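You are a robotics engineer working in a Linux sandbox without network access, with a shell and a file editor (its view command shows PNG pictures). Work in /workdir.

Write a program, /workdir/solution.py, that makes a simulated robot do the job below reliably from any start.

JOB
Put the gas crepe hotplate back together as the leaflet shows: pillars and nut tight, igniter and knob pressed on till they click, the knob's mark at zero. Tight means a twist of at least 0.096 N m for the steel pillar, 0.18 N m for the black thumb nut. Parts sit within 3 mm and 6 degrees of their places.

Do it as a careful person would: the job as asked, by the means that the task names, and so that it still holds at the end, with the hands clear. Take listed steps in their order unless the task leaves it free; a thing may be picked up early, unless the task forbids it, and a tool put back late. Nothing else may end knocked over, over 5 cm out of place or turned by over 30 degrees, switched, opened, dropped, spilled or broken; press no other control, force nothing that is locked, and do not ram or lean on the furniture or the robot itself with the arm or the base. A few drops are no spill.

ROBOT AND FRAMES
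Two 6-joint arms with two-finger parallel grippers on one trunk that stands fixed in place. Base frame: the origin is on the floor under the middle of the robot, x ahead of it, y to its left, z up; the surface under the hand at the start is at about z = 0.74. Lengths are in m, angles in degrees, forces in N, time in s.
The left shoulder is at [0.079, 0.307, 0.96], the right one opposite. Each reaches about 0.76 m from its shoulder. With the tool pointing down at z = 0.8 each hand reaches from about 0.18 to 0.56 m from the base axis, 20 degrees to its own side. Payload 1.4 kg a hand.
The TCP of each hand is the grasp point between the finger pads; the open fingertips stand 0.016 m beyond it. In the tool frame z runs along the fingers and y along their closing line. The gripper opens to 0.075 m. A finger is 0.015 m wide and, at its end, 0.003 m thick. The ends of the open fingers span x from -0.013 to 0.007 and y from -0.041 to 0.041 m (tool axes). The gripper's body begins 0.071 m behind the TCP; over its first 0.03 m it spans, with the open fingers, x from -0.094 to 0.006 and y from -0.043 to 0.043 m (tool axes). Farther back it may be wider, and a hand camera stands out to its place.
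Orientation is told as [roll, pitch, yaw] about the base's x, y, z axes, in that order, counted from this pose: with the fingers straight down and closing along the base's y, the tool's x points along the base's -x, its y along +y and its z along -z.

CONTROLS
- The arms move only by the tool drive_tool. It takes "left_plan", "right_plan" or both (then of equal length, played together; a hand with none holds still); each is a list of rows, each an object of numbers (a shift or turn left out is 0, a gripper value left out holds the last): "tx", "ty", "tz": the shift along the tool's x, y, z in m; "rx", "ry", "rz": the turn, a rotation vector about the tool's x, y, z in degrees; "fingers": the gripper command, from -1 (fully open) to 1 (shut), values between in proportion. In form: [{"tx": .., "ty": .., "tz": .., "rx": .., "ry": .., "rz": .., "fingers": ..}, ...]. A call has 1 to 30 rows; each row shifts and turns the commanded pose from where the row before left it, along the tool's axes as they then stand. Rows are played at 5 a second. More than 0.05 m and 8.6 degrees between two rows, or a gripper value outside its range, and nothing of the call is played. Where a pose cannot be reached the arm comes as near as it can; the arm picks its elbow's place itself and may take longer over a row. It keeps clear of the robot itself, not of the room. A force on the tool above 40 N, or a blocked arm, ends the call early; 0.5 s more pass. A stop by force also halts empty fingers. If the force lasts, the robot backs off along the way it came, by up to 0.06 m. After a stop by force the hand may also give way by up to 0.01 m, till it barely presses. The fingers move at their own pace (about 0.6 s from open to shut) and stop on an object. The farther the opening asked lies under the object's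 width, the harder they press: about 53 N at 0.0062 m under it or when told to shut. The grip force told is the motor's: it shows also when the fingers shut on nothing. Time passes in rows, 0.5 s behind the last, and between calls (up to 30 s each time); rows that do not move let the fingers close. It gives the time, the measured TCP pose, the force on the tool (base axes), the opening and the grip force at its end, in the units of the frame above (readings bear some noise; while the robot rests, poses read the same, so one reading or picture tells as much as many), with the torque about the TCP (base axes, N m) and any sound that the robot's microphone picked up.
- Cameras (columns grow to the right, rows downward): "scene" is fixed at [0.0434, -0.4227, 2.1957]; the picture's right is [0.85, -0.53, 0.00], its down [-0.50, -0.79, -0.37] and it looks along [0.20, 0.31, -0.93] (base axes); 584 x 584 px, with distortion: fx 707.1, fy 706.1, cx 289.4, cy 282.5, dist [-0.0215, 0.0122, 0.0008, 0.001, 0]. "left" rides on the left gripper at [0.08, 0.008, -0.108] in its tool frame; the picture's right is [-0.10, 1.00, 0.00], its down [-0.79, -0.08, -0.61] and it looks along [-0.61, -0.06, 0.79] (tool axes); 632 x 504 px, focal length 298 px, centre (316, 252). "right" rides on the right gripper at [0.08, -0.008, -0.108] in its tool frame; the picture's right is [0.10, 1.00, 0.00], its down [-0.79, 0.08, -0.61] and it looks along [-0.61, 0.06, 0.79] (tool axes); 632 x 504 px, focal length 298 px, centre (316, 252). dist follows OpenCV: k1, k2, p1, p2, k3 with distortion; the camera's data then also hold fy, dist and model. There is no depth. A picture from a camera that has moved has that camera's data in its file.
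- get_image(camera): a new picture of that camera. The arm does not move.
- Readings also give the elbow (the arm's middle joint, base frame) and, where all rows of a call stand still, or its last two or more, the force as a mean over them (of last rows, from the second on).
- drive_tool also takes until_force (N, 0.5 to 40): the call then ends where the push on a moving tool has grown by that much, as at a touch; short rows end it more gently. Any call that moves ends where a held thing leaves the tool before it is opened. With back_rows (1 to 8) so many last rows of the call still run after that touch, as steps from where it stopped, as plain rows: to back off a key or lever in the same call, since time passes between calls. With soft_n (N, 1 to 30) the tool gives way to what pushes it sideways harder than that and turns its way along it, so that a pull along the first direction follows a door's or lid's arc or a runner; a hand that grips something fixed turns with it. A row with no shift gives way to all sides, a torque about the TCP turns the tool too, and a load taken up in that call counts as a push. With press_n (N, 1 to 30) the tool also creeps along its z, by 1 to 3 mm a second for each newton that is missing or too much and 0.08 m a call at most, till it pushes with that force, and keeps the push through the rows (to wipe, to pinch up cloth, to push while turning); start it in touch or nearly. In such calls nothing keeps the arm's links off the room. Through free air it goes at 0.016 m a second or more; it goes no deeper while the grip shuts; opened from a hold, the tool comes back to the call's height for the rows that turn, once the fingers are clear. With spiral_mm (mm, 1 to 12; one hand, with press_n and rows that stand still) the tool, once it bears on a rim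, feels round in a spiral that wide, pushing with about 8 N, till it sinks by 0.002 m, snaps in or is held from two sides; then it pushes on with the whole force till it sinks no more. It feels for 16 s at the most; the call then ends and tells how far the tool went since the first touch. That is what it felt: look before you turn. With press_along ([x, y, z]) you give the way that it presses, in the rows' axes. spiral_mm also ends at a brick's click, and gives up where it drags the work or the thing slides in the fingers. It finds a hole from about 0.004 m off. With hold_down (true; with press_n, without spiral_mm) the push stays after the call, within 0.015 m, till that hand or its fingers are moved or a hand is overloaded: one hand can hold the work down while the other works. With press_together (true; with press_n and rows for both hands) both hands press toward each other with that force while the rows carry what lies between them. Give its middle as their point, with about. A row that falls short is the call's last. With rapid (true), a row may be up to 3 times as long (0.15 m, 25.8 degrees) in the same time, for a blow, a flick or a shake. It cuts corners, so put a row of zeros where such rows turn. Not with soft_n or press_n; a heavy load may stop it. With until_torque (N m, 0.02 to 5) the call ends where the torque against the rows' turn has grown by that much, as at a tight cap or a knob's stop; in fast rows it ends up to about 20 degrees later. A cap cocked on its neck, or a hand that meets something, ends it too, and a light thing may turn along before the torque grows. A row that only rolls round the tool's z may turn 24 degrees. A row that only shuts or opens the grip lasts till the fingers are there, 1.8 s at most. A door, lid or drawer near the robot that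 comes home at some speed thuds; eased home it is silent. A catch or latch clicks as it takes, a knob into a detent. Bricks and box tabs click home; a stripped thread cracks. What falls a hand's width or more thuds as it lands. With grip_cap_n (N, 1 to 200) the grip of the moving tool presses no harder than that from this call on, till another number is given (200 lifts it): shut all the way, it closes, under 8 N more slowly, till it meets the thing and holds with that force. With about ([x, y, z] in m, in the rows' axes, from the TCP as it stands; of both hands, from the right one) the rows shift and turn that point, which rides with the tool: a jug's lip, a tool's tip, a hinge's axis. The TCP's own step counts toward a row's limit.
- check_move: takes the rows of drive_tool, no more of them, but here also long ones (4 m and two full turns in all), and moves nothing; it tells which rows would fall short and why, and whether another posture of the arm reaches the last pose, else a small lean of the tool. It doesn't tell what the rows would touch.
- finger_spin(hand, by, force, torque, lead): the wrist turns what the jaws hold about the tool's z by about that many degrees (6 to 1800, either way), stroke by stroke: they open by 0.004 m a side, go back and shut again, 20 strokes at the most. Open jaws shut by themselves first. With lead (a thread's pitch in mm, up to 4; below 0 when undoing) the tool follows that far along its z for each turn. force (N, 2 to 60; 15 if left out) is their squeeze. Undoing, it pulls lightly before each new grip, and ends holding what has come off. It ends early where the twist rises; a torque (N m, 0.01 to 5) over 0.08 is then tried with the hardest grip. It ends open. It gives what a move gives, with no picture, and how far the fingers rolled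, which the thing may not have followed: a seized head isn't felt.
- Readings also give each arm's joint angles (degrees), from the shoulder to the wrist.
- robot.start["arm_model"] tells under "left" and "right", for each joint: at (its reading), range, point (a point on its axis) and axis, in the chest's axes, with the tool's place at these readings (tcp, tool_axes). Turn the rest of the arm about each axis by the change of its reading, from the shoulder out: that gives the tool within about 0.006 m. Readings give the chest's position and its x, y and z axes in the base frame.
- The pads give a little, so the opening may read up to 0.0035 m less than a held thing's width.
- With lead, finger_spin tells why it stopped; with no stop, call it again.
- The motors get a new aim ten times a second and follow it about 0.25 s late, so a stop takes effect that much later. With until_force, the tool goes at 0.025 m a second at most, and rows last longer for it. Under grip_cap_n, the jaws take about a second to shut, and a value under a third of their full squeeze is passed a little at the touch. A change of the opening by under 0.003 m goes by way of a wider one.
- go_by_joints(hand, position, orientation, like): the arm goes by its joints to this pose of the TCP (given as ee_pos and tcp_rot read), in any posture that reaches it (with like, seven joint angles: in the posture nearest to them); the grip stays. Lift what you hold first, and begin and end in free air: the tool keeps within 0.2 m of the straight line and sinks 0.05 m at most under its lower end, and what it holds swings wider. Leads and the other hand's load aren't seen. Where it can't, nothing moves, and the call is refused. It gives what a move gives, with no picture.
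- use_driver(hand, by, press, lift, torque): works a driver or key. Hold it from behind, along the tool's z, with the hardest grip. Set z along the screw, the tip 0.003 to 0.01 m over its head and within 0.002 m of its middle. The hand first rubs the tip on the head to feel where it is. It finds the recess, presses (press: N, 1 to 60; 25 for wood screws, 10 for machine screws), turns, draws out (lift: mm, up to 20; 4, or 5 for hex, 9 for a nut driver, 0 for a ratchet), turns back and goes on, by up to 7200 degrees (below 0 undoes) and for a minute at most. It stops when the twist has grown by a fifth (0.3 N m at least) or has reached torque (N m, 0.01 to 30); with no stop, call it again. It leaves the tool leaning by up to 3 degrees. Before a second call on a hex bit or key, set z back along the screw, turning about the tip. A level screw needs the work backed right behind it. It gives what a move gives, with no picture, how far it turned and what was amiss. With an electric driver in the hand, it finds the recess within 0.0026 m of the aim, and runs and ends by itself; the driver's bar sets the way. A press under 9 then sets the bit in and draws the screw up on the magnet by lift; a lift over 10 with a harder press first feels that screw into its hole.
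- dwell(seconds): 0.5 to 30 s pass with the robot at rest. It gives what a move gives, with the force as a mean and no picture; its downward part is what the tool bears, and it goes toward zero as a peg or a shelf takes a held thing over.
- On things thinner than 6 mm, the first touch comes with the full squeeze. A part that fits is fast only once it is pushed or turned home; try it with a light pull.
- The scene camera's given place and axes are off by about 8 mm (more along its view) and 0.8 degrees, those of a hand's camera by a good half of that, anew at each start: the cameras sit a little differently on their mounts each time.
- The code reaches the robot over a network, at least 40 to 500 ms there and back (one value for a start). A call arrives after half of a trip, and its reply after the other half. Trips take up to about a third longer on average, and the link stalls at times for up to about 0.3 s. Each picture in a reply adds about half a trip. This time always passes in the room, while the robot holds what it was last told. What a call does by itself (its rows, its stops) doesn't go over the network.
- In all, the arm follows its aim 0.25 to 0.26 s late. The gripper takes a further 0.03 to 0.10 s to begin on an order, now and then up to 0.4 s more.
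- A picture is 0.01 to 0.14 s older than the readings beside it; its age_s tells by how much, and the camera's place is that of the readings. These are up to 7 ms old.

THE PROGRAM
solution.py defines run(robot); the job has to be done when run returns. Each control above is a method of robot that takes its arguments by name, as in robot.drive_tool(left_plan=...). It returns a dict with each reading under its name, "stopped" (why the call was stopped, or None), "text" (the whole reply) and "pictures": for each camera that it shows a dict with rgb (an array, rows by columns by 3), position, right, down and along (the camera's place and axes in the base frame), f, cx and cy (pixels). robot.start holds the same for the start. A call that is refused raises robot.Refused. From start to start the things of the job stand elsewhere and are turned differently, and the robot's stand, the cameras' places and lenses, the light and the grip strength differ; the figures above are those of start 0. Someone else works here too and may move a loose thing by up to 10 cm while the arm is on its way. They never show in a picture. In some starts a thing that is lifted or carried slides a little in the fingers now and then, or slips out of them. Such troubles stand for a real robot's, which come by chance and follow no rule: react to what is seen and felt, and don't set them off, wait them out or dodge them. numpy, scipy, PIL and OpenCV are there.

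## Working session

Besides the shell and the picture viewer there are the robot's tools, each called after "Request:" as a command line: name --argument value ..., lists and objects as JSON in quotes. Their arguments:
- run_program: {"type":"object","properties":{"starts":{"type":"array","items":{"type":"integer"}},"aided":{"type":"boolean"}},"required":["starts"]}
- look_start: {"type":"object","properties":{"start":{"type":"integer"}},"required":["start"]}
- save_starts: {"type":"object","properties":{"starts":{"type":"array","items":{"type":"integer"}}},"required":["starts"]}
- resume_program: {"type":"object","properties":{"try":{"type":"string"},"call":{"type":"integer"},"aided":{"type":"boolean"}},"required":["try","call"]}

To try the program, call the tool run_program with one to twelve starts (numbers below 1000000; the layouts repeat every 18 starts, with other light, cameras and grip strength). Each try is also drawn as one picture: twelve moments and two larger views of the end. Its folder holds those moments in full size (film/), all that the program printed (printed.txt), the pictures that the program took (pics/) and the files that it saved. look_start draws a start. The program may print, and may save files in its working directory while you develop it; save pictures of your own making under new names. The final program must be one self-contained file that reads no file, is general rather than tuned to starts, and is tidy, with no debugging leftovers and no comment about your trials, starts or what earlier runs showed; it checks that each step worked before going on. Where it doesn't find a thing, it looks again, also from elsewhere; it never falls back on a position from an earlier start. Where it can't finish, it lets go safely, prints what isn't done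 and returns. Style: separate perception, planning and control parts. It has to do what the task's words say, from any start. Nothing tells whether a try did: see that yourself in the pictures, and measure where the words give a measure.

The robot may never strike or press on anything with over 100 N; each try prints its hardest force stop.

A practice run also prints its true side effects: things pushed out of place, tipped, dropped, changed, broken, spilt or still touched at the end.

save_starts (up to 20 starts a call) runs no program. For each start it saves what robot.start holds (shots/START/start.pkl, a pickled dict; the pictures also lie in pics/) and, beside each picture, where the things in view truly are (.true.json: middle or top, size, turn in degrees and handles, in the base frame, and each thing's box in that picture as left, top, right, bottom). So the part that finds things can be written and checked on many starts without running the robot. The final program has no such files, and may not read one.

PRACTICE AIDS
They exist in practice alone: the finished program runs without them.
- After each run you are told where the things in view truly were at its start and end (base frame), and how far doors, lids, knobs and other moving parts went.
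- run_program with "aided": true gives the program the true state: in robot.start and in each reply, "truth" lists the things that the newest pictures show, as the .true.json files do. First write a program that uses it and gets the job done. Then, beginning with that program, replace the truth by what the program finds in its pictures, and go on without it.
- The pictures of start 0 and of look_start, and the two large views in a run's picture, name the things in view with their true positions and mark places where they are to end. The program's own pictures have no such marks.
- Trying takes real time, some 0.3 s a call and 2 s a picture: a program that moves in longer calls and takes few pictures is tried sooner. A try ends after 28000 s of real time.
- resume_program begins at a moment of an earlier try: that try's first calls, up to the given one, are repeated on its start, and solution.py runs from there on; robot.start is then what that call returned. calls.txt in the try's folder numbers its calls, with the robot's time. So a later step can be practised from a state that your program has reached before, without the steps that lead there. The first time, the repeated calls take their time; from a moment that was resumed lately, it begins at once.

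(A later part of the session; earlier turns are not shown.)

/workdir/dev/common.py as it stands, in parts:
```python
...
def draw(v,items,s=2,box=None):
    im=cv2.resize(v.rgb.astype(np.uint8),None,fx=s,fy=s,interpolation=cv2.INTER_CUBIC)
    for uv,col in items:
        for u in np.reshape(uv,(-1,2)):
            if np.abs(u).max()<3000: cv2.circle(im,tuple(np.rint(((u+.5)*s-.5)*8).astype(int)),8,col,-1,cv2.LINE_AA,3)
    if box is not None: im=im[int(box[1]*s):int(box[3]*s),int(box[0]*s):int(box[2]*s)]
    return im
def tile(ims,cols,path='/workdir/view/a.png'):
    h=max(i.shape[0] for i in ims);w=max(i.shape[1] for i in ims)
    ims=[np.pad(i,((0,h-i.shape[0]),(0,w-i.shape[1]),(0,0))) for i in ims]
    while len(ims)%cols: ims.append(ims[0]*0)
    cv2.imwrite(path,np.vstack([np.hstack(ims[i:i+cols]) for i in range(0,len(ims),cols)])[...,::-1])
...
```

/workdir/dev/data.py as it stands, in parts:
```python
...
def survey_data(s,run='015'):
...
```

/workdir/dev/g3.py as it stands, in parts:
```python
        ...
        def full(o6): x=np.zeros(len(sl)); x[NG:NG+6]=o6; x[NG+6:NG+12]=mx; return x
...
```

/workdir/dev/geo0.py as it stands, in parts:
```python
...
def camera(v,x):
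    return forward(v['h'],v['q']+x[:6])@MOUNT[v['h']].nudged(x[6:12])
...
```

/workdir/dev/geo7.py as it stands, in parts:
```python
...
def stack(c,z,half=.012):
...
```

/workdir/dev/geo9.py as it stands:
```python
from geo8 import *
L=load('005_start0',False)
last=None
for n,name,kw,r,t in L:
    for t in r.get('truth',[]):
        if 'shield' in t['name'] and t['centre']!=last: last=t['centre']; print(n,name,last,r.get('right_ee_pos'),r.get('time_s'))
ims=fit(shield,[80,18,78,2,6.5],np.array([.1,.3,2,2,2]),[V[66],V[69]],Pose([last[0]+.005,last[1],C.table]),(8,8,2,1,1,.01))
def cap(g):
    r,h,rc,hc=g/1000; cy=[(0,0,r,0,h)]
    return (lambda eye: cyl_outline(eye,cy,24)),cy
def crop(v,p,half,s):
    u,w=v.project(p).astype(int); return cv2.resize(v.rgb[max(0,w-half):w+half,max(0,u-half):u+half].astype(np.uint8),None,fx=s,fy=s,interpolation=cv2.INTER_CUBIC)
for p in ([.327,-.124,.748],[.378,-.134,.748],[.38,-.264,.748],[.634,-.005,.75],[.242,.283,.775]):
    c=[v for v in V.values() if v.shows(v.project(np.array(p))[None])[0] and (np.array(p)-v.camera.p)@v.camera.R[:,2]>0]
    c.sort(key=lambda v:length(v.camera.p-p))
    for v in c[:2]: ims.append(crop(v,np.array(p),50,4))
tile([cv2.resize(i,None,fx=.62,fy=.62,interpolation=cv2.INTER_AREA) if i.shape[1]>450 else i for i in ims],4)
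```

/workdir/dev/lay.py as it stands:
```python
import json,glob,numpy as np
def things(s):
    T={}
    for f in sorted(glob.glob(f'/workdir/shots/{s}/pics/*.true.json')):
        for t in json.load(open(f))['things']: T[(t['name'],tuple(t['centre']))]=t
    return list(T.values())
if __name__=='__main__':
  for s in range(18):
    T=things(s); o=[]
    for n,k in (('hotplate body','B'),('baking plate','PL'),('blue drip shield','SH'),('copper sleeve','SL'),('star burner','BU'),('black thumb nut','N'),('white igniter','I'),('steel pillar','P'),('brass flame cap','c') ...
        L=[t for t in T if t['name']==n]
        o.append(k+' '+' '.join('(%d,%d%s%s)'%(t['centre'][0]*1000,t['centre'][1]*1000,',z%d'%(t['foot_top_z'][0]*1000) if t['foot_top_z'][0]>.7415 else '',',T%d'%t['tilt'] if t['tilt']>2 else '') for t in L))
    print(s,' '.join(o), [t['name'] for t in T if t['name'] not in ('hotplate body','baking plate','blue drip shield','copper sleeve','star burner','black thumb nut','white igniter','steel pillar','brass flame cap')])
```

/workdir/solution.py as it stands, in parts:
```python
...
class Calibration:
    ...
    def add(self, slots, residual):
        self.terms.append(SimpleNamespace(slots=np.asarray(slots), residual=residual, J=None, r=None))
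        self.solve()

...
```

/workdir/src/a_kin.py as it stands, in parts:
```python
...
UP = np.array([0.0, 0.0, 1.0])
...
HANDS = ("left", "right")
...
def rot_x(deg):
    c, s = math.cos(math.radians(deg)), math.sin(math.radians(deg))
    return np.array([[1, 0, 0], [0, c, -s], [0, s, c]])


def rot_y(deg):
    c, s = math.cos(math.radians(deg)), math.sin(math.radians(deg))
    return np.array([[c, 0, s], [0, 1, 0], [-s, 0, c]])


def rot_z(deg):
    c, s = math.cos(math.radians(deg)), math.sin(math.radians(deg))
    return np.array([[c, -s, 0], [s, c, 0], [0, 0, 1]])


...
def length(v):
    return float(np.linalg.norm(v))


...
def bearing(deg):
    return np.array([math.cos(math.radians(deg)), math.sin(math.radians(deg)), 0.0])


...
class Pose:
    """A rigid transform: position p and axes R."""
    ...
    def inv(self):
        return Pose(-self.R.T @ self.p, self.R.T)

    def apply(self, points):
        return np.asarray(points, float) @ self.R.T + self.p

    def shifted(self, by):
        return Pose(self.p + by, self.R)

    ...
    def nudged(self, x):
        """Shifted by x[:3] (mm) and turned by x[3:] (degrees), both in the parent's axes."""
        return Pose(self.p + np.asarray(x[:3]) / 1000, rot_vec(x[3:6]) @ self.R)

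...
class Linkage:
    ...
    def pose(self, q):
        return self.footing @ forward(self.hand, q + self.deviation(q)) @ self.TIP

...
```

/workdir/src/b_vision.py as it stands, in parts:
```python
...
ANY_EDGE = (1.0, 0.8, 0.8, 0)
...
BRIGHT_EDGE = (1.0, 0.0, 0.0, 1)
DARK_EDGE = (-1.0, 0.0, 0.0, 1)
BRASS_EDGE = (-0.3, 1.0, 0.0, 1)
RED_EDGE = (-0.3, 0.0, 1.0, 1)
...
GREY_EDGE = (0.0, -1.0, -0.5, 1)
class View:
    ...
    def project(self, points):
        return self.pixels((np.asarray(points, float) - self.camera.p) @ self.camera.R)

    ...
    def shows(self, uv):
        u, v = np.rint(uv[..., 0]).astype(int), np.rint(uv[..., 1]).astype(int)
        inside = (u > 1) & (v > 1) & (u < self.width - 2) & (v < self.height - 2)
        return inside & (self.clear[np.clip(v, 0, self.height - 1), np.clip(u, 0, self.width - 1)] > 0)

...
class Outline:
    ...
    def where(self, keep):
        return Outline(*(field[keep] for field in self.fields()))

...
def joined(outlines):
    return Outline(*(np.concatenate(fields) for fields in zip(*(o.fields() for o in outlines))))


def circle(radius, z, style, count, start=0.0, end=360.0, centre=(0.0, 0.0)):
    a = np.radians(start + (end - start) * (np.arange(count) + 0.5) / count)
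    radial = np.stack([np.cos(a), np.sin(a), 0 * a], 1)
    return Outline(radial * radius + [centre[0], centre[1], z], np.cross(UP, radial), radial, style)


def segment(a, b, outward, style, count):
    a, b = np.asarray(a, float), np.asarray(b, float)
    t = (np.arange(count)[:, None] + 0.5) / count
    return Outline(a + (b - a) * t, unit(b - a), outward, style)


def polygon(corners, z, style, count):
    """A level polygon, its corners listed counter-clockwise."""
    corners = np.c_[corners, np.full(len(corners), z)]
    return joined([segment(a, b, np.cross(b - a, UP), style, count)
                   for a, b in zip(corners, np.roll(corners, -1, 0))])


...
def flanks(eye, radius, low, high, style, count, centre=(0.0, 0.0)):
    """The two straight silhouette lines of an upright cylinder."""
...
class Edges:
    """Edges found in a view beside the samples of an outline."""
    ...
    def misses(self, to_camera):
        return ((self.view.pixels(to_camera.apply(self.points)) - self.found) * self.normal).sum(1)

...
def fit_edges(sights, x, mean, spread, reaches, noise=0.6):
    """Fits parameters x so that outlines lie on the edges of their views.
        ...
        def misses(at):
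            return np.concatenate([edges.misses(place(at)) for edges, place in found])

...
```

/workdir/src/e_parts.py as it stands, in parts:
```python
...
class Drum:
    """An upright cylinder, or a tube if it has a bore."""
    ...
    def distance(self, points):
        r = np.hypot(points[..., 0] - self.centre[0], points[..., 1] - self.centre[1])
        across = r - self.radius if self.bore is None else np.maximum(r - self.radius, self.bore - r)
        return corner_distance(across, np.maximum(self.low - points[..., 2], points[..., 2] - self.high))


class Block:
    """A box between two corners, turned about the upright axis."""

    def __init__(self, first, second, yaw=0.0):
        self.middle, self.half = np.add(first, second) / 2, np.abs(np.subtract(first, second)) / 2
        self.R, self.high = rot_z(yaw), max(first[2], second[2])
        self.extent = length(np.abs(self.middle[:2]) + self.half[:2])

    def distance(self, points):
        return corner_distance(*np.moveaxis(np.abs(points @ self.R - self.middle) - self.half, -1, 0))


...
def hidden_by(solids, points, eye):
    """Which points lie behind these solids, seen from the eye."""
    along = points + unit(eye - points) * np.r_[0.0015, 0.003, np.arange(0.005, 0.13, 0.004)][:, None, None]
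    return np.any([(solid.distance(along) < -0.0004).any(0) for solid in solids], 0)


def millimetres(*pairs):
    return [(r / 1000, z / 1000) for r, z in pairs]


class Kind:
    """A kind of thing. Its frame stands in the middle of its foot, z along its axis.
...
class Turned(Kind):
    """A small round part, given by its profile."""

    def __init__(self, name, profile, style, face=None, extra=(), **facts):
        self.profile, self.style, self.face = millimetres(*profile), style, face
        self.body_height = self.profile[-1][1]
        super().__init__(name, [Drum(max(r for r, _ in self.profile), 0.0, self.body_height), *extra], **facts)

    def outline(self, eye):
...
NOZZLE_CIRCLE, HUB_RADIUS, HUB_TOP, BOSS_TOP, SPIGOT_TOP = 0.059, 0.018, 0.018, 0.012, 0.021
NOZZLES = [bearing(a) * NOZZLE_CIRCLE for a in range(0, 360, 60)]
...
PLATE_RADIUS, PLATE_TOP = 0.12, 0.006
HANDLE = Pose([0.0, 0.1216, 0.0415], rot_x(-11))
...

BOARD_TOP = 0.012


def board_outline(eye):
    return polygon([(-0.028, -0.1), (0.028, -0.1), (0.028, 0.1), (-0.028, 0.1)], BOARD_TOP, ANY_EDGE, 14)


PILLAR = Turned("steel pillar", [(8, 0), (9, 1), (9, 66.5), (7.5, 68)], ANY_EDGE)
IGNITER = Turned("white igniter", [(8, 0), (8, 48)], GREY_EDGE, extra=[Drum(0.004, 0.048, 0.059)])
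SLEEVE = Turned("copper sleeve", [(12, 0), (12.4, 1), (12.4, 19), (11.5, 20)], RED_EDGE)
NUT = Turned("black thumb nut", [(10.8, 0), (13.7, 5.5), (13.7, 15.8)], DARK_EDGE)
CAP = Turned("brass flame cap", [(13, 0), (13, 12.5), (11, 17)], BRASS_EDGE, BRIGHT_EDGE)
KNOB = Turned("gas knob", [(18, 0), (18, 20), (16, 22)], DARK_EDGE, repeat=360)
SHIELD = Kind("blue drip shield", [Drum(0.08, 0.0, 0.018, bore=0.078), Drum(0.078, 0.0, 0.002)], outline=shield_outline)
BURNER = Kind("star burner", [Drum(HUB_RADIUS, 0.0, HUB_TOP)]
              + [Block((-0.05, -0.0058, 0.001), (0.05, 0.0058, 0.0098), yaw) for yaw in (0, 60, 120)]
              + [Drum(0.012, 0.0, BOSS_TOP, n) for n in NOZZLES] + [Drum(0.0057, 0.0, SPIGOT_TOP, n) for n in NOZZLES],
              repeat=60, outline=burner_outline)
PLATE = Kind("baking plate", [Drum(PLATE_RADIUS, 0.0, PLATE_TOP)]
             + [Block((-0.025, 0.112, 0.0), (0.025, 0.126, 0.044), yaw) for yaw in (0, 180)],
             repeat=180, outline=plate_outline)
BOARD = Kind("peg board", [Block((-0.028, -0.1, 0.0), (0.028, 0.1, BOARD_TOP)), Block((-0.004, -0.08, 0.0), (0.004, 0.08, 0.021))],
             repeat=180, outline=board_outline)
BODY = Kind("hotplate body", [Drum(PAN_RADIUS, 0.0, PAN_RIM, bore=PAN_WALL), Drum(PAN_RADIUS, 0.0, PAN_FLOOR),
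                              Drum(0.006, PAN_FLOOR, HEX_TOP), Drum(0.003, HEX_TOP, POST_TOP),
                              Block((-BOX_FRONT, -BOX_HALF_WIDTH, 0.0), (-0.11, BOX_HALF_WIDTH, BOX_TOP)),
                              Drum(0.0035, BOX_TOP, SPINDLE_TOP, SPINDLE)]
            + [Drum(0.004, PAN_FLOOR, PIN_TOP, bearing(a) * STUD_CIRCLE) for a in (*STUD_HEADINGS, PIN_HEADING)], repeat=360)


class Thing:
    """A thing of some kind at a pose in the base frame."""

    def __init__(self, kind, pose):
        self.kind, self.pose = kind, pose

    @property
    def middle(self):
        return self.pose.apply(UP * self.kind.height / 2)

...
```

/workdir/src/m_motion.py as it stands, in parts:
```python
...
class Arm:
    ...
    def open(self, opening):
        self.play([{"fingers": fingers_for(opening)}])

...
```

```bash
cd /workdir; python3 - <<'E'
import re
p='src/e_parts.py'; s=open(p).read()
s=s.replace('''    """A box between two corners, turned about the upright axis."""

    def __init__(self, first, second, yaw=0.0):
        self.middle, self.half = np.add(first, second) / 2, np.abs(np.subtract(first, second)) / 2
        self.R, self.high = rot_z(yaw), max(first[2], second[2])
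        self.extent = length(np.abs(self.middle[:2]) + self.half[:2])
''','''    """A box between two corners, turned about the frame's origin."""

    def __init__(self, first, second, R=np.eye(3)):
        self.middle, self.half, self.R = np.add(first, second) / 2, np.abs(np.subtract(first, second)) / 2, R
        corners = np.array(list(itertools.product(*zip(first, second)))) @ R.T
        self.high, self.extent = corners[:, 2].max(), np.linalg.norm(corners[:, :2], axis=1).max()
''')
s=s.replace("0.0098), yaw) for yaw","0.0098), rot_z(yaw)) for yaw").replace("0.044), yaw) for yaw","0.044), rot_z(yaw)) for yaw")
a=s.index('BOARD_TOP = 0.012'); b=s.index('BODY = Kind(')
s=s[:a]+'''BOARD_TOP = 0.012


def board_outline(eye):
    return polygon([(-0.028, -0.1), (0.028, -0.1), (0.028, 0.1), (-0.028, 0.1)], BOARD_TOP, ANY_EDGE, 14)


def leaflet_outline(eye):
    sides = [segment((0.003, y, 0.005), (0.04, y, 0.073), (0, y, 0), GREY_EDGE, 10) for y in (-0.209, 0.209)]
    return joined([segment((-0.002, -0.2, 0.0), (-0.002, 0.2, 0.0), (-1, 0, 0), GREY_EDGE, 40), *sides])


def igniter_outline(eye):
    return Turned.outline(IGNITER, eye) + flanks(eye, 0.0009, 0.054, 0.059, ANY_EDGE, 2)


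PILLAR = Turned("steel pillar", [(8.2, 0), (9, 1), (9, 66.5), (8, 68)], "white", ANY_EDGE, GREY_EDGE)
IGNITER = Turned("white igniter", [(8, 0), (8, 48), (4.5, 52)], "white", ANY_EDGE, extra=[Drum(0.001, 0.052, 0.059)],
                 outline=igniter_outline)
SLEEVE = Turned("copper sleeve", [(12, 0), (12.4, 1), (12.4, 19), (11.5, 20)], "copper", RED_EDGE)
NUT = Turned("black thumb nut", [(10.8, 0), (13.7, 5.5), (13.7, 15.8)], "black", DARK_EDGE)
CAP = Turned("brass flame cap", [(13, 0), (13, 12.5), (11, 17)], "brass", BRASS_EDGE, BRIGHT_EDGE)
KNOB = Turned("gas knob", [(18, 0), (18, 20), (16, 22)], "black", DARK_EDGE)
SHIELD = Kind("blue drip shield", [Drum(0.08, 0.0, 0.018, bore=0.078), Drum(0.078, 0.0, 0.002)],
              paint="blue", level=0.001, outline=shield_outline)
BURNER = Kind("star burner", [Drum(HUB_RADIUS, 0.0, HUB_TOP)]
              + [Block((-0.05, -0.0058, 0.001), (0.05, 0.0058, 0.0098), rot_z(yaw)) for yaw in (0, 60, 120)]
              + [Drum(0.012, 0.0, BOSS_TOP, n) for n in NOZZLES] + [Drum(0.0057, 0.0, SPIGOT_TOP, n) for n in NOZZLES],
              repeat=60, paint="grey", level=0.008, outline=burner_outline)
PLATE = Kind("baking plate", [Drum(PLATE_RADIUS, 0.0, PLATE_TOP)]
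             + [Block((-0.025, 0.112, 0.0), (0.025, 0.126, 0.044), rot_z(yaw)) for yaw in (0, 180)],
             paint="black", level=0.004, outline=plate_outline)
BOARD = Kind("peg board", [Block((-0.028, -0.1, 0.0), (0.028, 0.1, BOARD_TOP)), Block((-0.004, -0.08, 0.0), (0.004, 0.08, 0.021))],
             repeat=180, paint="beech", level=0.011, outline=board_outline)
LEAFLET = Kind("leaflet", [Block((0.0, -0.21, 0.0), (0.01, 0.21, 0.3), rot_y(29)), Block((0.0, -0.21, 0.0), (0.1, 0.21, 0.004))],
               repeat=360, paint="grey", level=0.003, outline=leaflet_outline)
'''+s[b:]
s=s.replace('''    def __init__(self, name, profile, style, face=None, extra=(), **facts):
        self.profile, self.style, self.face = millimetres(*profile), style, face
        self.body_height = self.profile[-1][1]
        super().__init__(name, [Drum(max(r for r, _ in self.profile), 0.0, self.body_height), *extra], **facts)
''','''    def __init__(self, name, profile, paint, style, face=None, extra=(), **facts):
        self.profile, self.style, self.face = millimetres(*profile), style, face
        self.body_height = self.profile[-1][1]
        super().__init__(name, [Drum(max(r for r, _ in self.profile), 0.0, self.body_height), *extra],
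                         paint=paint, level=self.body_height - 0.003, **facts)
''')
open(p,'w').write(s)
E
cat > src/f_find.py <<'E'
# ======================================================================================
# Perception: finding things on the table
# ======================================================================================

CELL = 0.002


def ramp(x, start, end):
    return np.clip((x - start) / (end - start), 0, 1)


def tints(view):
    """Logarithms of brightness, of green to red and of blue to red."""
    logs = np.log(cv2.GaussianBlur(view.rgb, (0, 0), 0.8) + 6)
    return np.stack([logs.mean(-1), logs[..., 1] - logs[..., 0], logs[..., 2] - logs[..., 0]], -1)


def wood_tint(views):
    """The usual tint of the table in one camera's pictures."""
    samples = np.concatenate([tints(view)[view.clear > 0][::40] for view in views])
    return np.median(samples[(samples[:, 2] < -0.25) & (samples[:, 2] > -1.0) & (samples[:, 1] > -0.35)], 0)


def dye(view, wood):
    """Gives the view a map, 0 to 1, of each paint; the table's wood is the yardstick."""
    light, green, blue = np.moveaxis(tints(view) - wood.astype(np.float32), -1, 0)
    woody = ramp(np.abs(blue), 0.3, 0.15) * ramp(np.abs(green), 0.2, 0.1)
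    table = (woody > 0.9) & (view.clear > 0)
    if table.sum() > 20000:
        light = light - np.clip(np.median(light[table]), -0.3, 0.3)
    grey = ramp(blue, 0.1, 0.25) * ramp(blue, 0.95, 0.75) * ramp(green, -0.12, 0.0)
    view.paints = {"wood": woody, "beech": woody * ramp(green, -0.01, -0.05) * ramp(light, -0.3, 0.0), "grey": grey,
                   "black": grey * ramp(light, -0.3, -0.6), "white": grey * ramp(light, -0.55, -0.25),
                   "brass": ramp(blue, -0.2, -0.45) * ramp(green, -0.35, -0.2), "copper": ramp(green, -0.2, -0.35),
                   "blue": ramp(blue, 0.65, 0.9)}
    return view


def fit_thing(thing, views, spread, reaches=(5, 3, 2), others=()):
    """Lays a thing's outline on the edges in the views. The spread is that of its shift (mm) and turn (degrees).

    Returns the thing in its new pose, the share of its outline that lies on edges, and how many samples were in sight."""
    pivot = Pose(thing.middle)

    def moved(x):
        return pivot.nudged(x) @ pivot.inv() @ thing.pose

    def outline(eye):
        whole = thing.kind.outline(eye)
        for other in others:
            there = other.pose.inv() @ thing.pose
            whole = whole.where(~hidden_by(other.kind.solids, there.apply(whole.points), there.apply(eye)))
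        return whole

    sights = [(view, outline, lambda x, camera=view.camera.inv(): camera @ moved(x)) for view in views]
    x, _, agree, count = fit_edges(sights, np.zeros(6), 0, spread, reaches)
    return Thing(thing.kind, moved(x)), agree / max(count, 1), count


def best_views(views, thing, count):
    """The views that show the thing from nearest and highest."""
    def worth(view):
        offset = view.camera.p - thing.middle
        return view.shows(view.project(thing.middle + RING * thing.kind.radius * 0.7)).mean() * offset[2] / length(offset) ** 2

    ranked = sorted(((worth(view), k) for k, view in enumerate(views)), reverse=True)[:count]
    return [views[k] for value, k in ranked if value > 0.35 * ranked[0][0] and value > 0.5]


RING = np.array([bearing(a) for a in range(0, 360, 45)])


def stances(kind, table):
    """The ways in which a thing may rest over the origin: poses, the level at which it shows best, its freedom."""
    turns = np.arange(0, kind.repeat, math.degrees(0.008 / kind.radius)) if kind.repeat else [0]
    found = [([Pose(UP * table, rot_z(turn)) for turn in turns], table + kind.level, (6, 6, 1, 0.2, 0.2, 4))]
    if kind in (PILLAR, IGNITER):
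        found.append(([Pose(UP * (table + BOARD_TOP))], table + BOARD_TOP + kind.level, (6, 6, 1, 0.2, 0.2, 4)))
        lying = Pose([-kind.body_height / 2, 0, table + kind.radius + 0.002], rot_y(90))
        found.append(([Pose(R=rot_z(turn)) @ lying for turn in range(0, 180, 12)], lying.p[2] + 0.003, (8, 8, 4, 8, 8, 10)))
    return found


class Chart:
    """Maps of the table from above, put together from several views."""

    def __init__(self, views, table, middle, reach, known):
        self.views, self.table, self.known = views, table, list(known)
        self.corner = np.asarray(middle[:2]) - reach
        self.shape = tuple(int(2 * r / CELL) for r in reach)
        x, y = (np.float32(self.corner[k] + CELL * np.arange(self.shape[k])) for k in range(2))
        self.points = np.stack(np.broadcast_arrays(x[:, None], y[None], np.float32(0)), -1)
        self.maps = {}
        self.wood = self.level("wood", table)

    def level(self, paint, z):
        """The mean share of a paint, over the views, on the level plane at height z."""
        if (paint, z) not in self.maps:
            total, weights = np.zeros(self.shape, np.float32), np.full(self.shape, 0.3, np.float32)
            for view in self.views:
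                offset = self.points + np.float32(UP * z - view.camera.p)
                square = np.einsum("ijk,ijk->ij", offset, offset)
                weight = np.float32(view.camera.p[2] - z) / square * (square < 0.3) * (offset @ np.float32(view.camera.R[:, 2]) > 0.03)
                lens = np.array([[view.f, 0, view.centre[0]], [0, view.f, view.centre[1]], [0, 0, 1]])
                grid = np.c_[[0, CELL, 0], [CELL, 0, 0], np.r_[self.corner, z] - view.camera.p]
                share, clear = (cv2.warpPerspective(np.float32(image), lens @ view.camera.R.T @ grid, self.shape[::-1],
                                                    flags=cv2.INTER_LINEAR | cv2.WARP_INVERSE_MAP)
                                for image in (view.paints[paint], view.clear))
                total += share * clear * weight
                weights += clear * weight
            self.maps[paint, z] = total / weights
        return self.maps[paint, z]

    def match(self, kind, pose, z):
        """For each cell: the paint's share within the thing's cut at height z, and wood round it."""
        half = int((kind.radius + (kind.height / 2 if pose.tilt > 45 else 0) + 0.014) / CELL)
        steps = np.arange(-half, half + 1) * CELL
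        inside = np.uint8(Thing(kind, pose).distance(np.stack(np.broadcast_arrays(steps[:, None], steps[None], z), -1)) < 0)
        away = cv2.distanceTransform(1 - inside, cv2.DIST_L2, 3) * CELL
        inside, ring = (np.float32(mask / mask.sum()) for mask in (inside, (away > 0.004) & (away < 0.012)))
        contrast = cv2.filter2D(self.level(kind.paint, z), -1, inside - ring, borderType=cv2.BORDER_CONSTANT)
        return contrast * (cv2.filter2D(self.wood, -1, ring, borderType=cv2.BORDER_CONSTANT) > 0.2)

    def seeds(self, kind, count):
        """Likely poses of things of a kind, each with its contrast and freedom."""
        for poses, z, freedom in stances(kind, self.table):
            matches = np.array([self.match(kind, pose, z) for pose in poses])
            score = matches.max(0)
            for thing in self.known:
                near = np.linalg.norm((self.points - thing.pose.p)[..., :2], axis=-1) < thing.kind.radius
                score[near] *= thing.distance(self.points[near] + UP * (self.table + 0.003)) > 0 if thing.kind is not BOARD else 1
            for _ in range(count):
                cell = np.unravel_index(np.argmax(score), self.shape)
                if score[cell] < 0.12:
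                    break
                yield Thing(kind, poses[int(np.argmax(matches[:, cell[0], cell[1]]))].shifted(self.points[cell])), float(score[cell]), freedom
                cv2.circle(score, (int(cell[1]), int(cell[0])), int(max(kind.radius, 0.02) / CELL), 0, -1)

    def candidates(self, kind, count):
        """Fitted things of a kind with their merits."""
        found = []
        for seed, contrast, freedom in self.seeds(kind, count):
            views = best_views(self.views, seed, 5)
            ends = [seed, seed.reversed()] if kind is IGNITER and seed.pose.tilt > 45 else [seed]
            if views:
                thing, share, _ = max((fit_thing(end, views, freedom) for end in ends), key=lambda fit: fit[1])
                found.append((share, contrast, thing))
        return found
E
cat >> src/e_parts.py <<'E'


    def reversed(self):
        """The same thing end for end."""
        return Thing(self.kind, self.pose @ Pose(UP * self.kind.body_height, rot_x(180)))
E
python3 - <<'E'
p='/workdir/src/e_parts.py'; s=open(p).read()
s=s.replace("0)\n\n\n    def reversed","0)\n\n    def reversed"); open(p,'w').write(s)
E
tail -12 src/e_parts.py
cat > dev/p6.py <<'E'
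from data import *
import time
NAMES={'steel pillar':PILLAR,'white igniter':IGNITER,'copper sleeve':SLEEVE,'black thumb nut':NUT,'brass flame cap':CAP,'gas knob':KNOB,'blue drip shield':SHIELD,'star burner':BURNER,'baking plate':PLATE,'peg board':BOARD}
def prep(s):
    V,b,T=survey_data(s)
    for h in HANDS:
        W=[v for v in V if v.hand==h]; w=wood_tint(W)
        for v in W: dye(v,w)
    tb=[t for t in T if t['name']=='hotplate body'][0]
    Rt=rot_z(tb['yaw']+90); true_body=Pose(np.r_[tb['centre'][:2],.74]+Rt@[.0185,0,0],Rt)
    G=b@true_body.inv()
    for t in T: t['c']=G.apply(t['centre'])
    return V,b,T
if __name__=='__main__':
  for s in map(int,sys.argv[1:]):
    V,b,T=prep(s); t0=time.time()
    C=Chart(V,b.p[2],b.p,np.array([.33,.64]),[Thing(BODY,b)])
    for k,n in ((LEAFLET,2),(PLATE,2),(SHIELD,2),(BURNER,2),(BOARD,2),(CAP,8),(SLEEVE,3),(KNOB,3),(NUT,4),(PILLAR,5),(IGNITER,4)):
        F=sorted(C.candidates(k,n),key=lambda f:-f[0]*f[1]**.5); o=[]
        for sh,co,th in F:
            d=[(length((t['c']-th.middle)),t['name']) for t in T]; d=min(d)
            o.append('%.2f/%.2f%s[%s %.0f]'%(sh,co,'L' if th.pose.tilt>45 else 'b' if th.pose.p[2]>b.p[2]+.006 else '',d[1].split()[-1][:3] if d[0]<.03 else '-',d[0]*1000))
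        print(s,k.name.split()[-1],' '.join(o))
        if k in(LEAFLET,PLATE,SHIELD,BURNER,BOARD) and F: C.known.append(F[0][2])
    print('time',time.time()-t0)
E
cd dev; python3 p6.py 36 44
```

```text
    @property
    def middle(self):
        return self.pose.apply(UP * self.kind.height / 2)

    def distance(self, points):
        local = self.pose.inv().apply(points)
        return np.min([solid.distance(local) for solid in self.kind.solids], 0)

    def reversed(self):
        """The same thing end for end."""
        return Thing(self.kind, self.pose @ Pose(UP * self.kind.body_height, rot_x(180)))
36 leaflet 0.71/0.78[- 228] 0.01/0.75[- 207]
36 plate 0.78/0.79[pla 6] 0.05/0.23[- 113]
36 shield 0.16/0.56[shi 12]
36 burner 0.71/0.84[bur 4] 0.05/0.24[- 232]
36 board 0.71/0.65[- 45] 0.27/0.30[- 40]
36 cap 0.61/0.59[cap 2] 0.61/0.57[cap 1] 0.52/0.73[cap 2] 0.49/0.74[cap 3] 0.60/0.43[cap 2] 0.49/0.64[cap 2] 0.06/0.18[cap 20] 0.05/0.16[cap 22]
36 sleeve 0.69/0.56[sle 5] 0.21/0.38[- 157] 0.13/0.37[- 158]
36 knob 0.47/0.59[- 57] 0.21/0.34[- 61] 0.18/0.37[- 88]
36 nut 0.71/0.44[nut 3] 0.37/0.33[- 106] 0.22/0.61[- 60] 0.23/0.48[- 87]
36 pillar 0.76/0.77[pil 5] 0.64/0.84L[pil 5] 0.65/0.53b[pil 5] 0.50/0.71b[- 89] 0.50/0.67[- 96] 0.41/0.70b[pil 13] 0.46/0.56L[- 102] 0.48/0.51[pil 13] 0.48/0.50L[- 213] 0.35/0.50[- 75] 0.31/0.58b[- 60] 0.28/0.51L[- 177] 0.26/0.51L[pil 18] 0.13/0.50b[- 176] 0.11/0.52[- 186]
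36 igniter 0.69/0.77L[pil 3] 0.53/0.71[ign 6] 0.54/0.63L[pil 21] 0.45/0.79b[pil 8] 0.51/0.58b[- 100] 0.49/0.57[pil 7] 0.45/0.57L[- 107] 0.44/0.57L[- 242] 0.44/0.56[- 83] 0.40/0.57b[- 78] 0.21/0.64b[- 199] 0.16/0.67[- 209]
time 36.661150217056274
44 leaflet 0.03/0.70[- 114] 0.00/0.74[- 149]
44 plate 0.69/0.82[pla 6] 0.08/0.21[- 166]
44 shield 0.50/0.67[shi 4] 0.15/0.13[- 94]
44 burner 0.61/0.84[bur 2] 0.03/0.27[- 217]
44 board 0.79/0.53[- 42] 0.33/0.27[- 31]
44 cap 0.82/0.63[cap 3] 0.65/0.67[cap 1] 0.62/0.71[cap 1] 0.63/0.67[cap 1] 0.67/0.58[cap 0] 0.54/0.65[cap 1] 0.09/0.21[cap 20] 0.08/0.21[cap 22]
44 sleeve 0.86/0.54[sle 2] 0.18/0.34[- 135] 0.14/0.35[- 146]
44 knob 0.48/0.64[kno 2] 0.33/0.42[- 144] 0.29/0.42[- 193]
44 nut 0.81/0.63[nut 1] 0.54/0.50[- 81] 0.24/0.60[kno 4] 0.23/0.48[- 191]
44 pillar 0.89/0.83L[pil 5] 0.57/0.79b[pil 4] 0.52/0.74L[pil 3] 0.43/0.70[pil 13] 0.47/0.54L[pil 20] 0.37/0.65[pil 26] 0.35/0.64[ign 9] 0.32/0.67b[- 40] 0.23/0.54L[pil 23] 0.22/0.51b[- 109] 0.09/0.58[- 201] 0.09/0.53[- 111] 0.08/0.54b[- 106] 0.07/0.58b[- 200] 0.05/0.51L[- 222]
44 igniter 0.77/0.83b[ign 3] 0.64/0.80L[pil 7] 0.52/0.73L[pil 7] 0.51/0.73[ign 11] 0.51/0.74[pil 24] 0.47/0.69[pil 29] 0.45/0.72L[pil 11] 0.45/0.67b[pil 7] 0.42/0.74b[- 34] 0.35/0.68b[- 38] 0.36/0.59L[pil 8] 0.08/0.62[- 207]
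time 32.81796360015869
```

```bash
cd /workdir/dev; cat > p7.py <<'E'
from p6 import *
ims=[]
for s in map(int,sys.argv[2:]):
    V,b,T=prep(s)
    for t in T:
        k=NAMES.get(t['name'])
        if k is None or k.name.split()[-1] not in sys.argv[1].split(',') or t['tilt']>5: continue
        th=Thing(k,Pose([*t['c'][:2],b.p[2]+t['foot_top_z'][0]-.74]))
        if k is CAP and np.random.rand()<.6: continue
        for v in best_views(V,th,3):
            f,sh,n=fit_thing(th,[v],(4,4,.5,.2,.2,1),(8,5,3,2))
            o=k.outline(f.pose.inv().apply(v.camera.p)); uv=v.project(f.pose.apply(o.points)); c=v.project(f.middle)
            r=28 if k.radius<.03 else 130; S=int(230/2/r+.5); x,y=np.clip(np.rint(c).astype(int),r,[632-r,504-r])
            im=draw(v,[(uv,(0,255,0))],S,(x-r,y-r,x+r,y+r)).copy(); cv2.putText(im,'%.2f %d'%(sh,n),(2,14),0,.5,(255,0,0)); ims.append(im)
tile(ims[:48],8)
E
python3 p7.py cap,sleeve,knob,nut,pillar,igniter 44 41 2>&1 | tail
```

```text
(no output)
```

View /workdir/view/a.png

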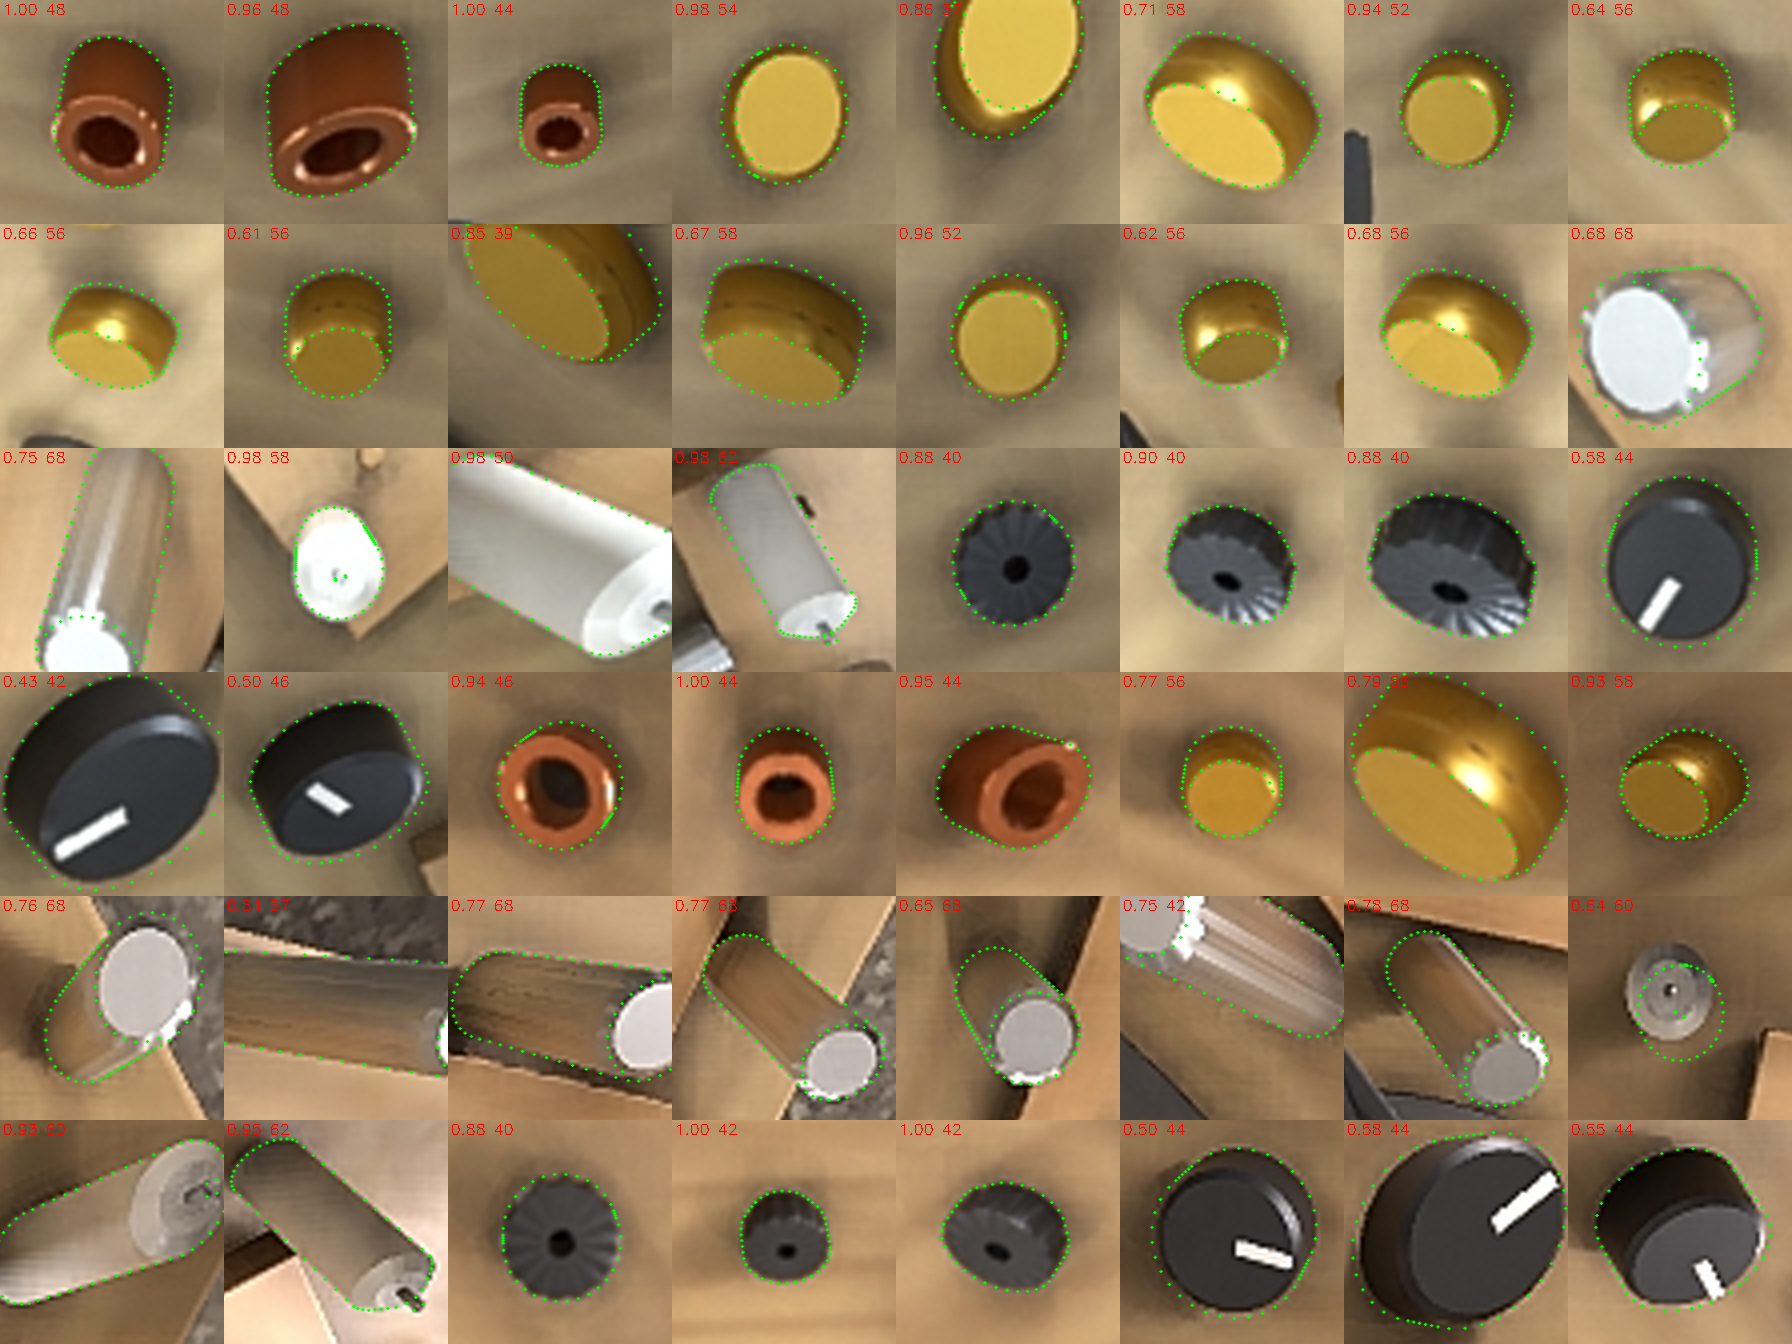

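```bash
cd /workdir/dev; cat > p8.py <<'E'
from p6 import *
D={}
for s in (36,41,44,45,49,51):
    V,b,T=prep(s)
    for t in T:
        k=NAMES.get(t['name'])
        if not isinstance(k,Turned) or t['tilt']>5: continue
        th=Thing(k,Pose([*t['c'][:2],b.p[2]+t['foot_top_z'][0]-.74]))
        for v in best_views(V,th,3):
            f,sh,n=fit_thing(th,[v],(4,4,.5,.2,.2,1),(8,5,3,2))
            if sh>.4 and length(v.camera.p-f.middle)<.26: D.setdefault(k,[]).append((v,f))
    for v in V: del v.paints
def cost(k,L):
    c=[]
    for v,f in L:
        g,sh,n=fit_thing(f,[v],(4,4,.5,.2,.2,1),(3,2))
        tc=v.camera.inv()@g.pose; e=Edges(v,k.outline(tc.inv().p),tc,2); m=e.misses(tc)
        c.append((e.weight*np.exp(-m**2/.5)).mean())
    return np.mean(c)
for k,prof,free in ((KNOB,[[18,0],[17,20.5],[15.5,22]],[(1,0),(1,1),(2,0),(2,1),(0,0)]),(CAP,[[13,0],[13,12.5],[11,16.5]],[(0,0),(1,0),(1,1),(2,0),(2,1)]),(PILLAR,[[8.2,0],[9,1],[9,66],[7,68]],[(1,0),(2,0),(2,1),(3,0),(3,1)]),(NUT,[[10.8,0],[13.7,5.5],[13.7,15.8]],[(0,0),(1,0),(1,1),(2,0),(2,1)])):
    L=D[k][::max(1,len(D[k])//16)]; P=np.array(prof,float)
    def ev(P): k.profile=millimetres(*P); return cost(k,L)
    best=ev(P); print(k.name,len(L),best)
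    for step in (1,.5,.25):
        for it in range(2):
            for i in free:
                for d in (step,-step):
                    Q=P.copy(); Q[i]+=d*(1 if i[1] else .6); c=ev(Q)
                    if c>best: best,P=c,Q; break
    print(P.tolist(),best)
E
time python3 p8.py 2>&1 | tail
```

```text
Traceback (most recent call last):
  File "/workdir/dev/p8.py", line 21, in <module>
    L=D[k][::max(1,len(D[k])//16)]; P=np.array(prof,float)
      ~^^^
KeyError: <common.Turned object at 0x7fd758f3ccb0>
real	0m17.659s
user	0m16.120s
sys	0m1.743s
```

```bash
cd /workdir/dev; sed -i 's/if sh>.4 and length(v.camera.p-f.middle)<.26/if sh>.3 and length(v.camera.p-f.middle)<.31/' p8.py; sed -i 's/^def cost/print({k.name:len(v) for k,v in D.items()})\ndef cost/' p8.py; time python3 p8.py 2>&1 | tail
```

```text
{'copper sleeve': 5, 'brass flame cap': 42, 'steel pillar': 30, 'white igniter': 8, 'black thumb nut': 4, 'gas knob': 3}
gas knob 3 0.8443836959378982
[[17.7, 0.0], [16.7, 20.75], [15.5, 22.0]] 0.9290758880948354
brass flame cap 21 0.6714403289434956
[[12.55, 0.0], [12.7, 12.5], [11.15, 14.75]] 0.8839206621455107
steel pillar 30 0.5524885877996227
[[8.2, 0.0], [8.700000000000001, 1.0], [8.85, 63.75], [7.0, 68.75]] 0.6210696231665848
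black thumb nut 4 0.6929243624994125
[[10.05, 0.0], [13.25, 6.0], [13.399999999999999, 16.05]] 0.808232612093741
real	1m18.686s
user	1m15.009s
sys	0m2.748s
```

```bash
cd /workdir; python3 - <<'E'
p='src/e_parts.py'; s=open(p).read()
s=s.replace("[(8.2, 0), (9, 1), (9, 66.5), (8, 68)]","[(8.2, 0), (8.8, 1), (8.85, 64), (7, 68)]")
s=s.replace("[(10.8, 0), (13.7, 5.5), (13.7, 15.8)]","[(10.3, 0), (13.4, 5.8), (13.5, 16)]")
s=s.replace("[(13, 0), (13, 12.5), (11, 17)]","[(12.6, 0), (12.75, 12.5), (11.1, 14.8)]")
s=s.replace("[(18, 0), (18, 20), (16, 22)]","[(17.8, 0), (16.7, 20.7), (15.5, 22)]")
open(p,'w').write(s)
E
cd dev; cat > p9.py <<'E'
from p6 import *
D={}
for s in RUNS:
    V,b,T=prep(s)
    for t in T:
        k=NAMES.get(t['name'])
        if not isinstance(k,Turned) or t['tilt']>5: continue
        z=b.p[2]+t['foot_top_z'][0]-.74
        th=Thing(k,Pose([*t['c'][:2],z]))
        W=[v for v in V if v.hand==('left' if t['c'][1]>b.p[1] else 'right')]
        W=best_views(W,th,5)
        if len(W)<3: continue
        f,sh,n=fit_thing(th,W,(4,4,3,.2,.2,1),(6,4,3,2))
        D.setdefault(k.name,[]).append([*(f.pose.p-th.pose.p)*1000,sh,len(W)])
for k,v in D.items(): v=np.array(v); print(k,len(v),np.median(v,0),v.std(0),v[:,3].min())
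E
time python3 p9.py
```

```text
copper sleeve 12 [-1.039  -0.1353  0.2071  0.7219  4.    ] [2.8219 1.2572 1.2015 0.1306 0.7217] 0.49137931034482757
brass flame cap 59 [-1.0751 -0.3505  0.7485  0.6929  4.    ] [1.8516 1.3964 1.3347 0.1171 0.8114] 0.30980825755331254
steel pillar 16 [-0.7636  0.9861 -0.6582  0.5673  4.    ] [1.8002 1.2678 1.0151 0.0889 0.583 ] 0.39987986266848596
black thumb nut 9 [-0.8243 -0.2714 -0.6789  0.7583  5.    ] [2.5552 2.416  1.2959 0.1326 0.6849] 0.4655288624763489
white igniter 3 [-0.1963  0.8763  1.0936  0.7927  3.    ] [0.6967 0.7943 0.6873 0.0974 0.    ] 0.6670564568561056
gas knob 3 [-0.4208  1.3045 -0.225   0.6398  3.    ] [0.6818 1.3698 1.1624 0.085  0.    ] 0.6170247495174408
real	0m45.032s
user	0m42.443s
sys	0m1.891s
```

```bash
cd /workdir/dev; grep -n -i "handle\|Hd" exC.py exB.py geo7.py geo6.py geo9.py | head -30; cat exC.py | head -70
```

```text
exB.py:11:        Hd=PL@Pose([0,.1216,.0415],rot_x(-11)); R=tool_axes(0,lean); tip=np.array([x,0,-depth])
exB.py:12:        G=Hd@Pose([0,0,-.015],rot_x(11-slant))@Pose(tip+[0,0,.015]-R@[-.002,0,.0165],R)
def run(robot):
    robot=Rec(robot); C=Calibration(); h='left' if robot.start['truth'][0]['centre'][1]<.1 else 'right'
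    a=Arm(robot,h,C); s=SIDE[h]
    P0=Pose([.46,s*.14,.9],tool_axes(-s*20,10)); q0=inverse(h,P0)
    r=robot.go_by_joints(hand=h,position=list(P0.p),orientation=[0,-10,-s*20]); a.absorb(r)
    aim=[P0]
    def go(qs,**kw):
        rows=[]
        for q in qs:
            P=forward(h,q); st=aim[0].inv()@P; aim[0]=P
            rows.append(dict(zip(("tx","ty","tz","rx","ry","rz"),map(float,np.r_[st.p,vec_of(st.R)]))))
        a.play(rows,**kw); robot.note(qa=qs[-1],q=a.q,miss=a.pose.minus(aim[0]),tag=tag)
    sg=np.array([1,1,-1,1,1,1.])
    tag='tri'
    for x in np.r_[np.arange(.2,1.3,.2),np.arange(1,-1.3,-.2),np.arange(-1,1.3,.2)]: go([q0+sg*x])
    rng=np.random.default_rng(0)
    for name,amps in (('none',[0,0]),('d12',np.linspace(.9,.15,12)),('d20',np.linspace(.9,.15,20)),('d8',np.linspace(.8,.2,8)),('dd',np.repeat(np.linspace(.8,.15,12),2))):
        for k in range(6):
            q=q0+rng.normal(size=6)*1.5; tag=name
            sign=(-1.)**np.arange(len(amps)) if name!='dd' else (-1.)**(np.arange(len(amps))//2)
            go([q]+[q+sg*m*x for m,x in zip(amps,sign)]+[q])
    for k in range(2):
        for name,amp in (('desc',0),('descd',.35)):
            tag='pre'; go([q0]+[q0+sg*m*(-1)**i for i,m in enumerate(np.linspace(.9,.15,12))]+[q0]); tag=name
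            for z in range(5):
                go([inverse(h,P0.raised(-.003*z-.00075*(i+1)))+sg*amp*(-1)**i for i in range(4)]+[inverse(h,P0.raised(-.003*z-.003))])
```

```bash
cd /workdir/dev; cat > p10.py <<'E'
from p6 import *
ims=[]
for s in (36,44,49):
    V,b,T=prep(s)
    t=[t for t in T if t['name']=='baking plate'][0]
    th=Thing(PLATE,Pose([*t['c'][:2],b.p[2]],rot_z(t['yaw']+90)))
    th,sh,n=fit_thing(th,best_views(V,th,5),(6,6,1,.2,.2,.1),(12,8,5,3,2))
    for a in (0,180):
        H=th.pose@Pose(R=rot_z(a))@HANDLE
        W=[v for v in V if v.hand=='left' and v.shows(v.project(H.apply([[-.03,0,0],[.03,0,0],[0,0,-.04]]))).all()]; W.sort(key=lambda v:length(v.camera.p-H.p))
        for v in (W*3)[:3]:
            P=np.r_[np.linspace([-.018,0,0],[.018,0,0],8),np.linspace([.021,0,-.004],[.021,0,-.036],7),np.linspace([-.021,0,-.004],[-.021,0,-.036],7)]
            c=v.project(H.apply([0,0,-.018])); r=50; x,y=np.clip(np.rint(c).astype(int),r,[632-r,504-r])
            ims.append(draw(v,[(v.project(H.apply(P)),(0,255,0))],3,(x-r,y-r,x+r,y+r)))
tile(ims,6)
E
python3 p10.py
```

```text
(no output)
```

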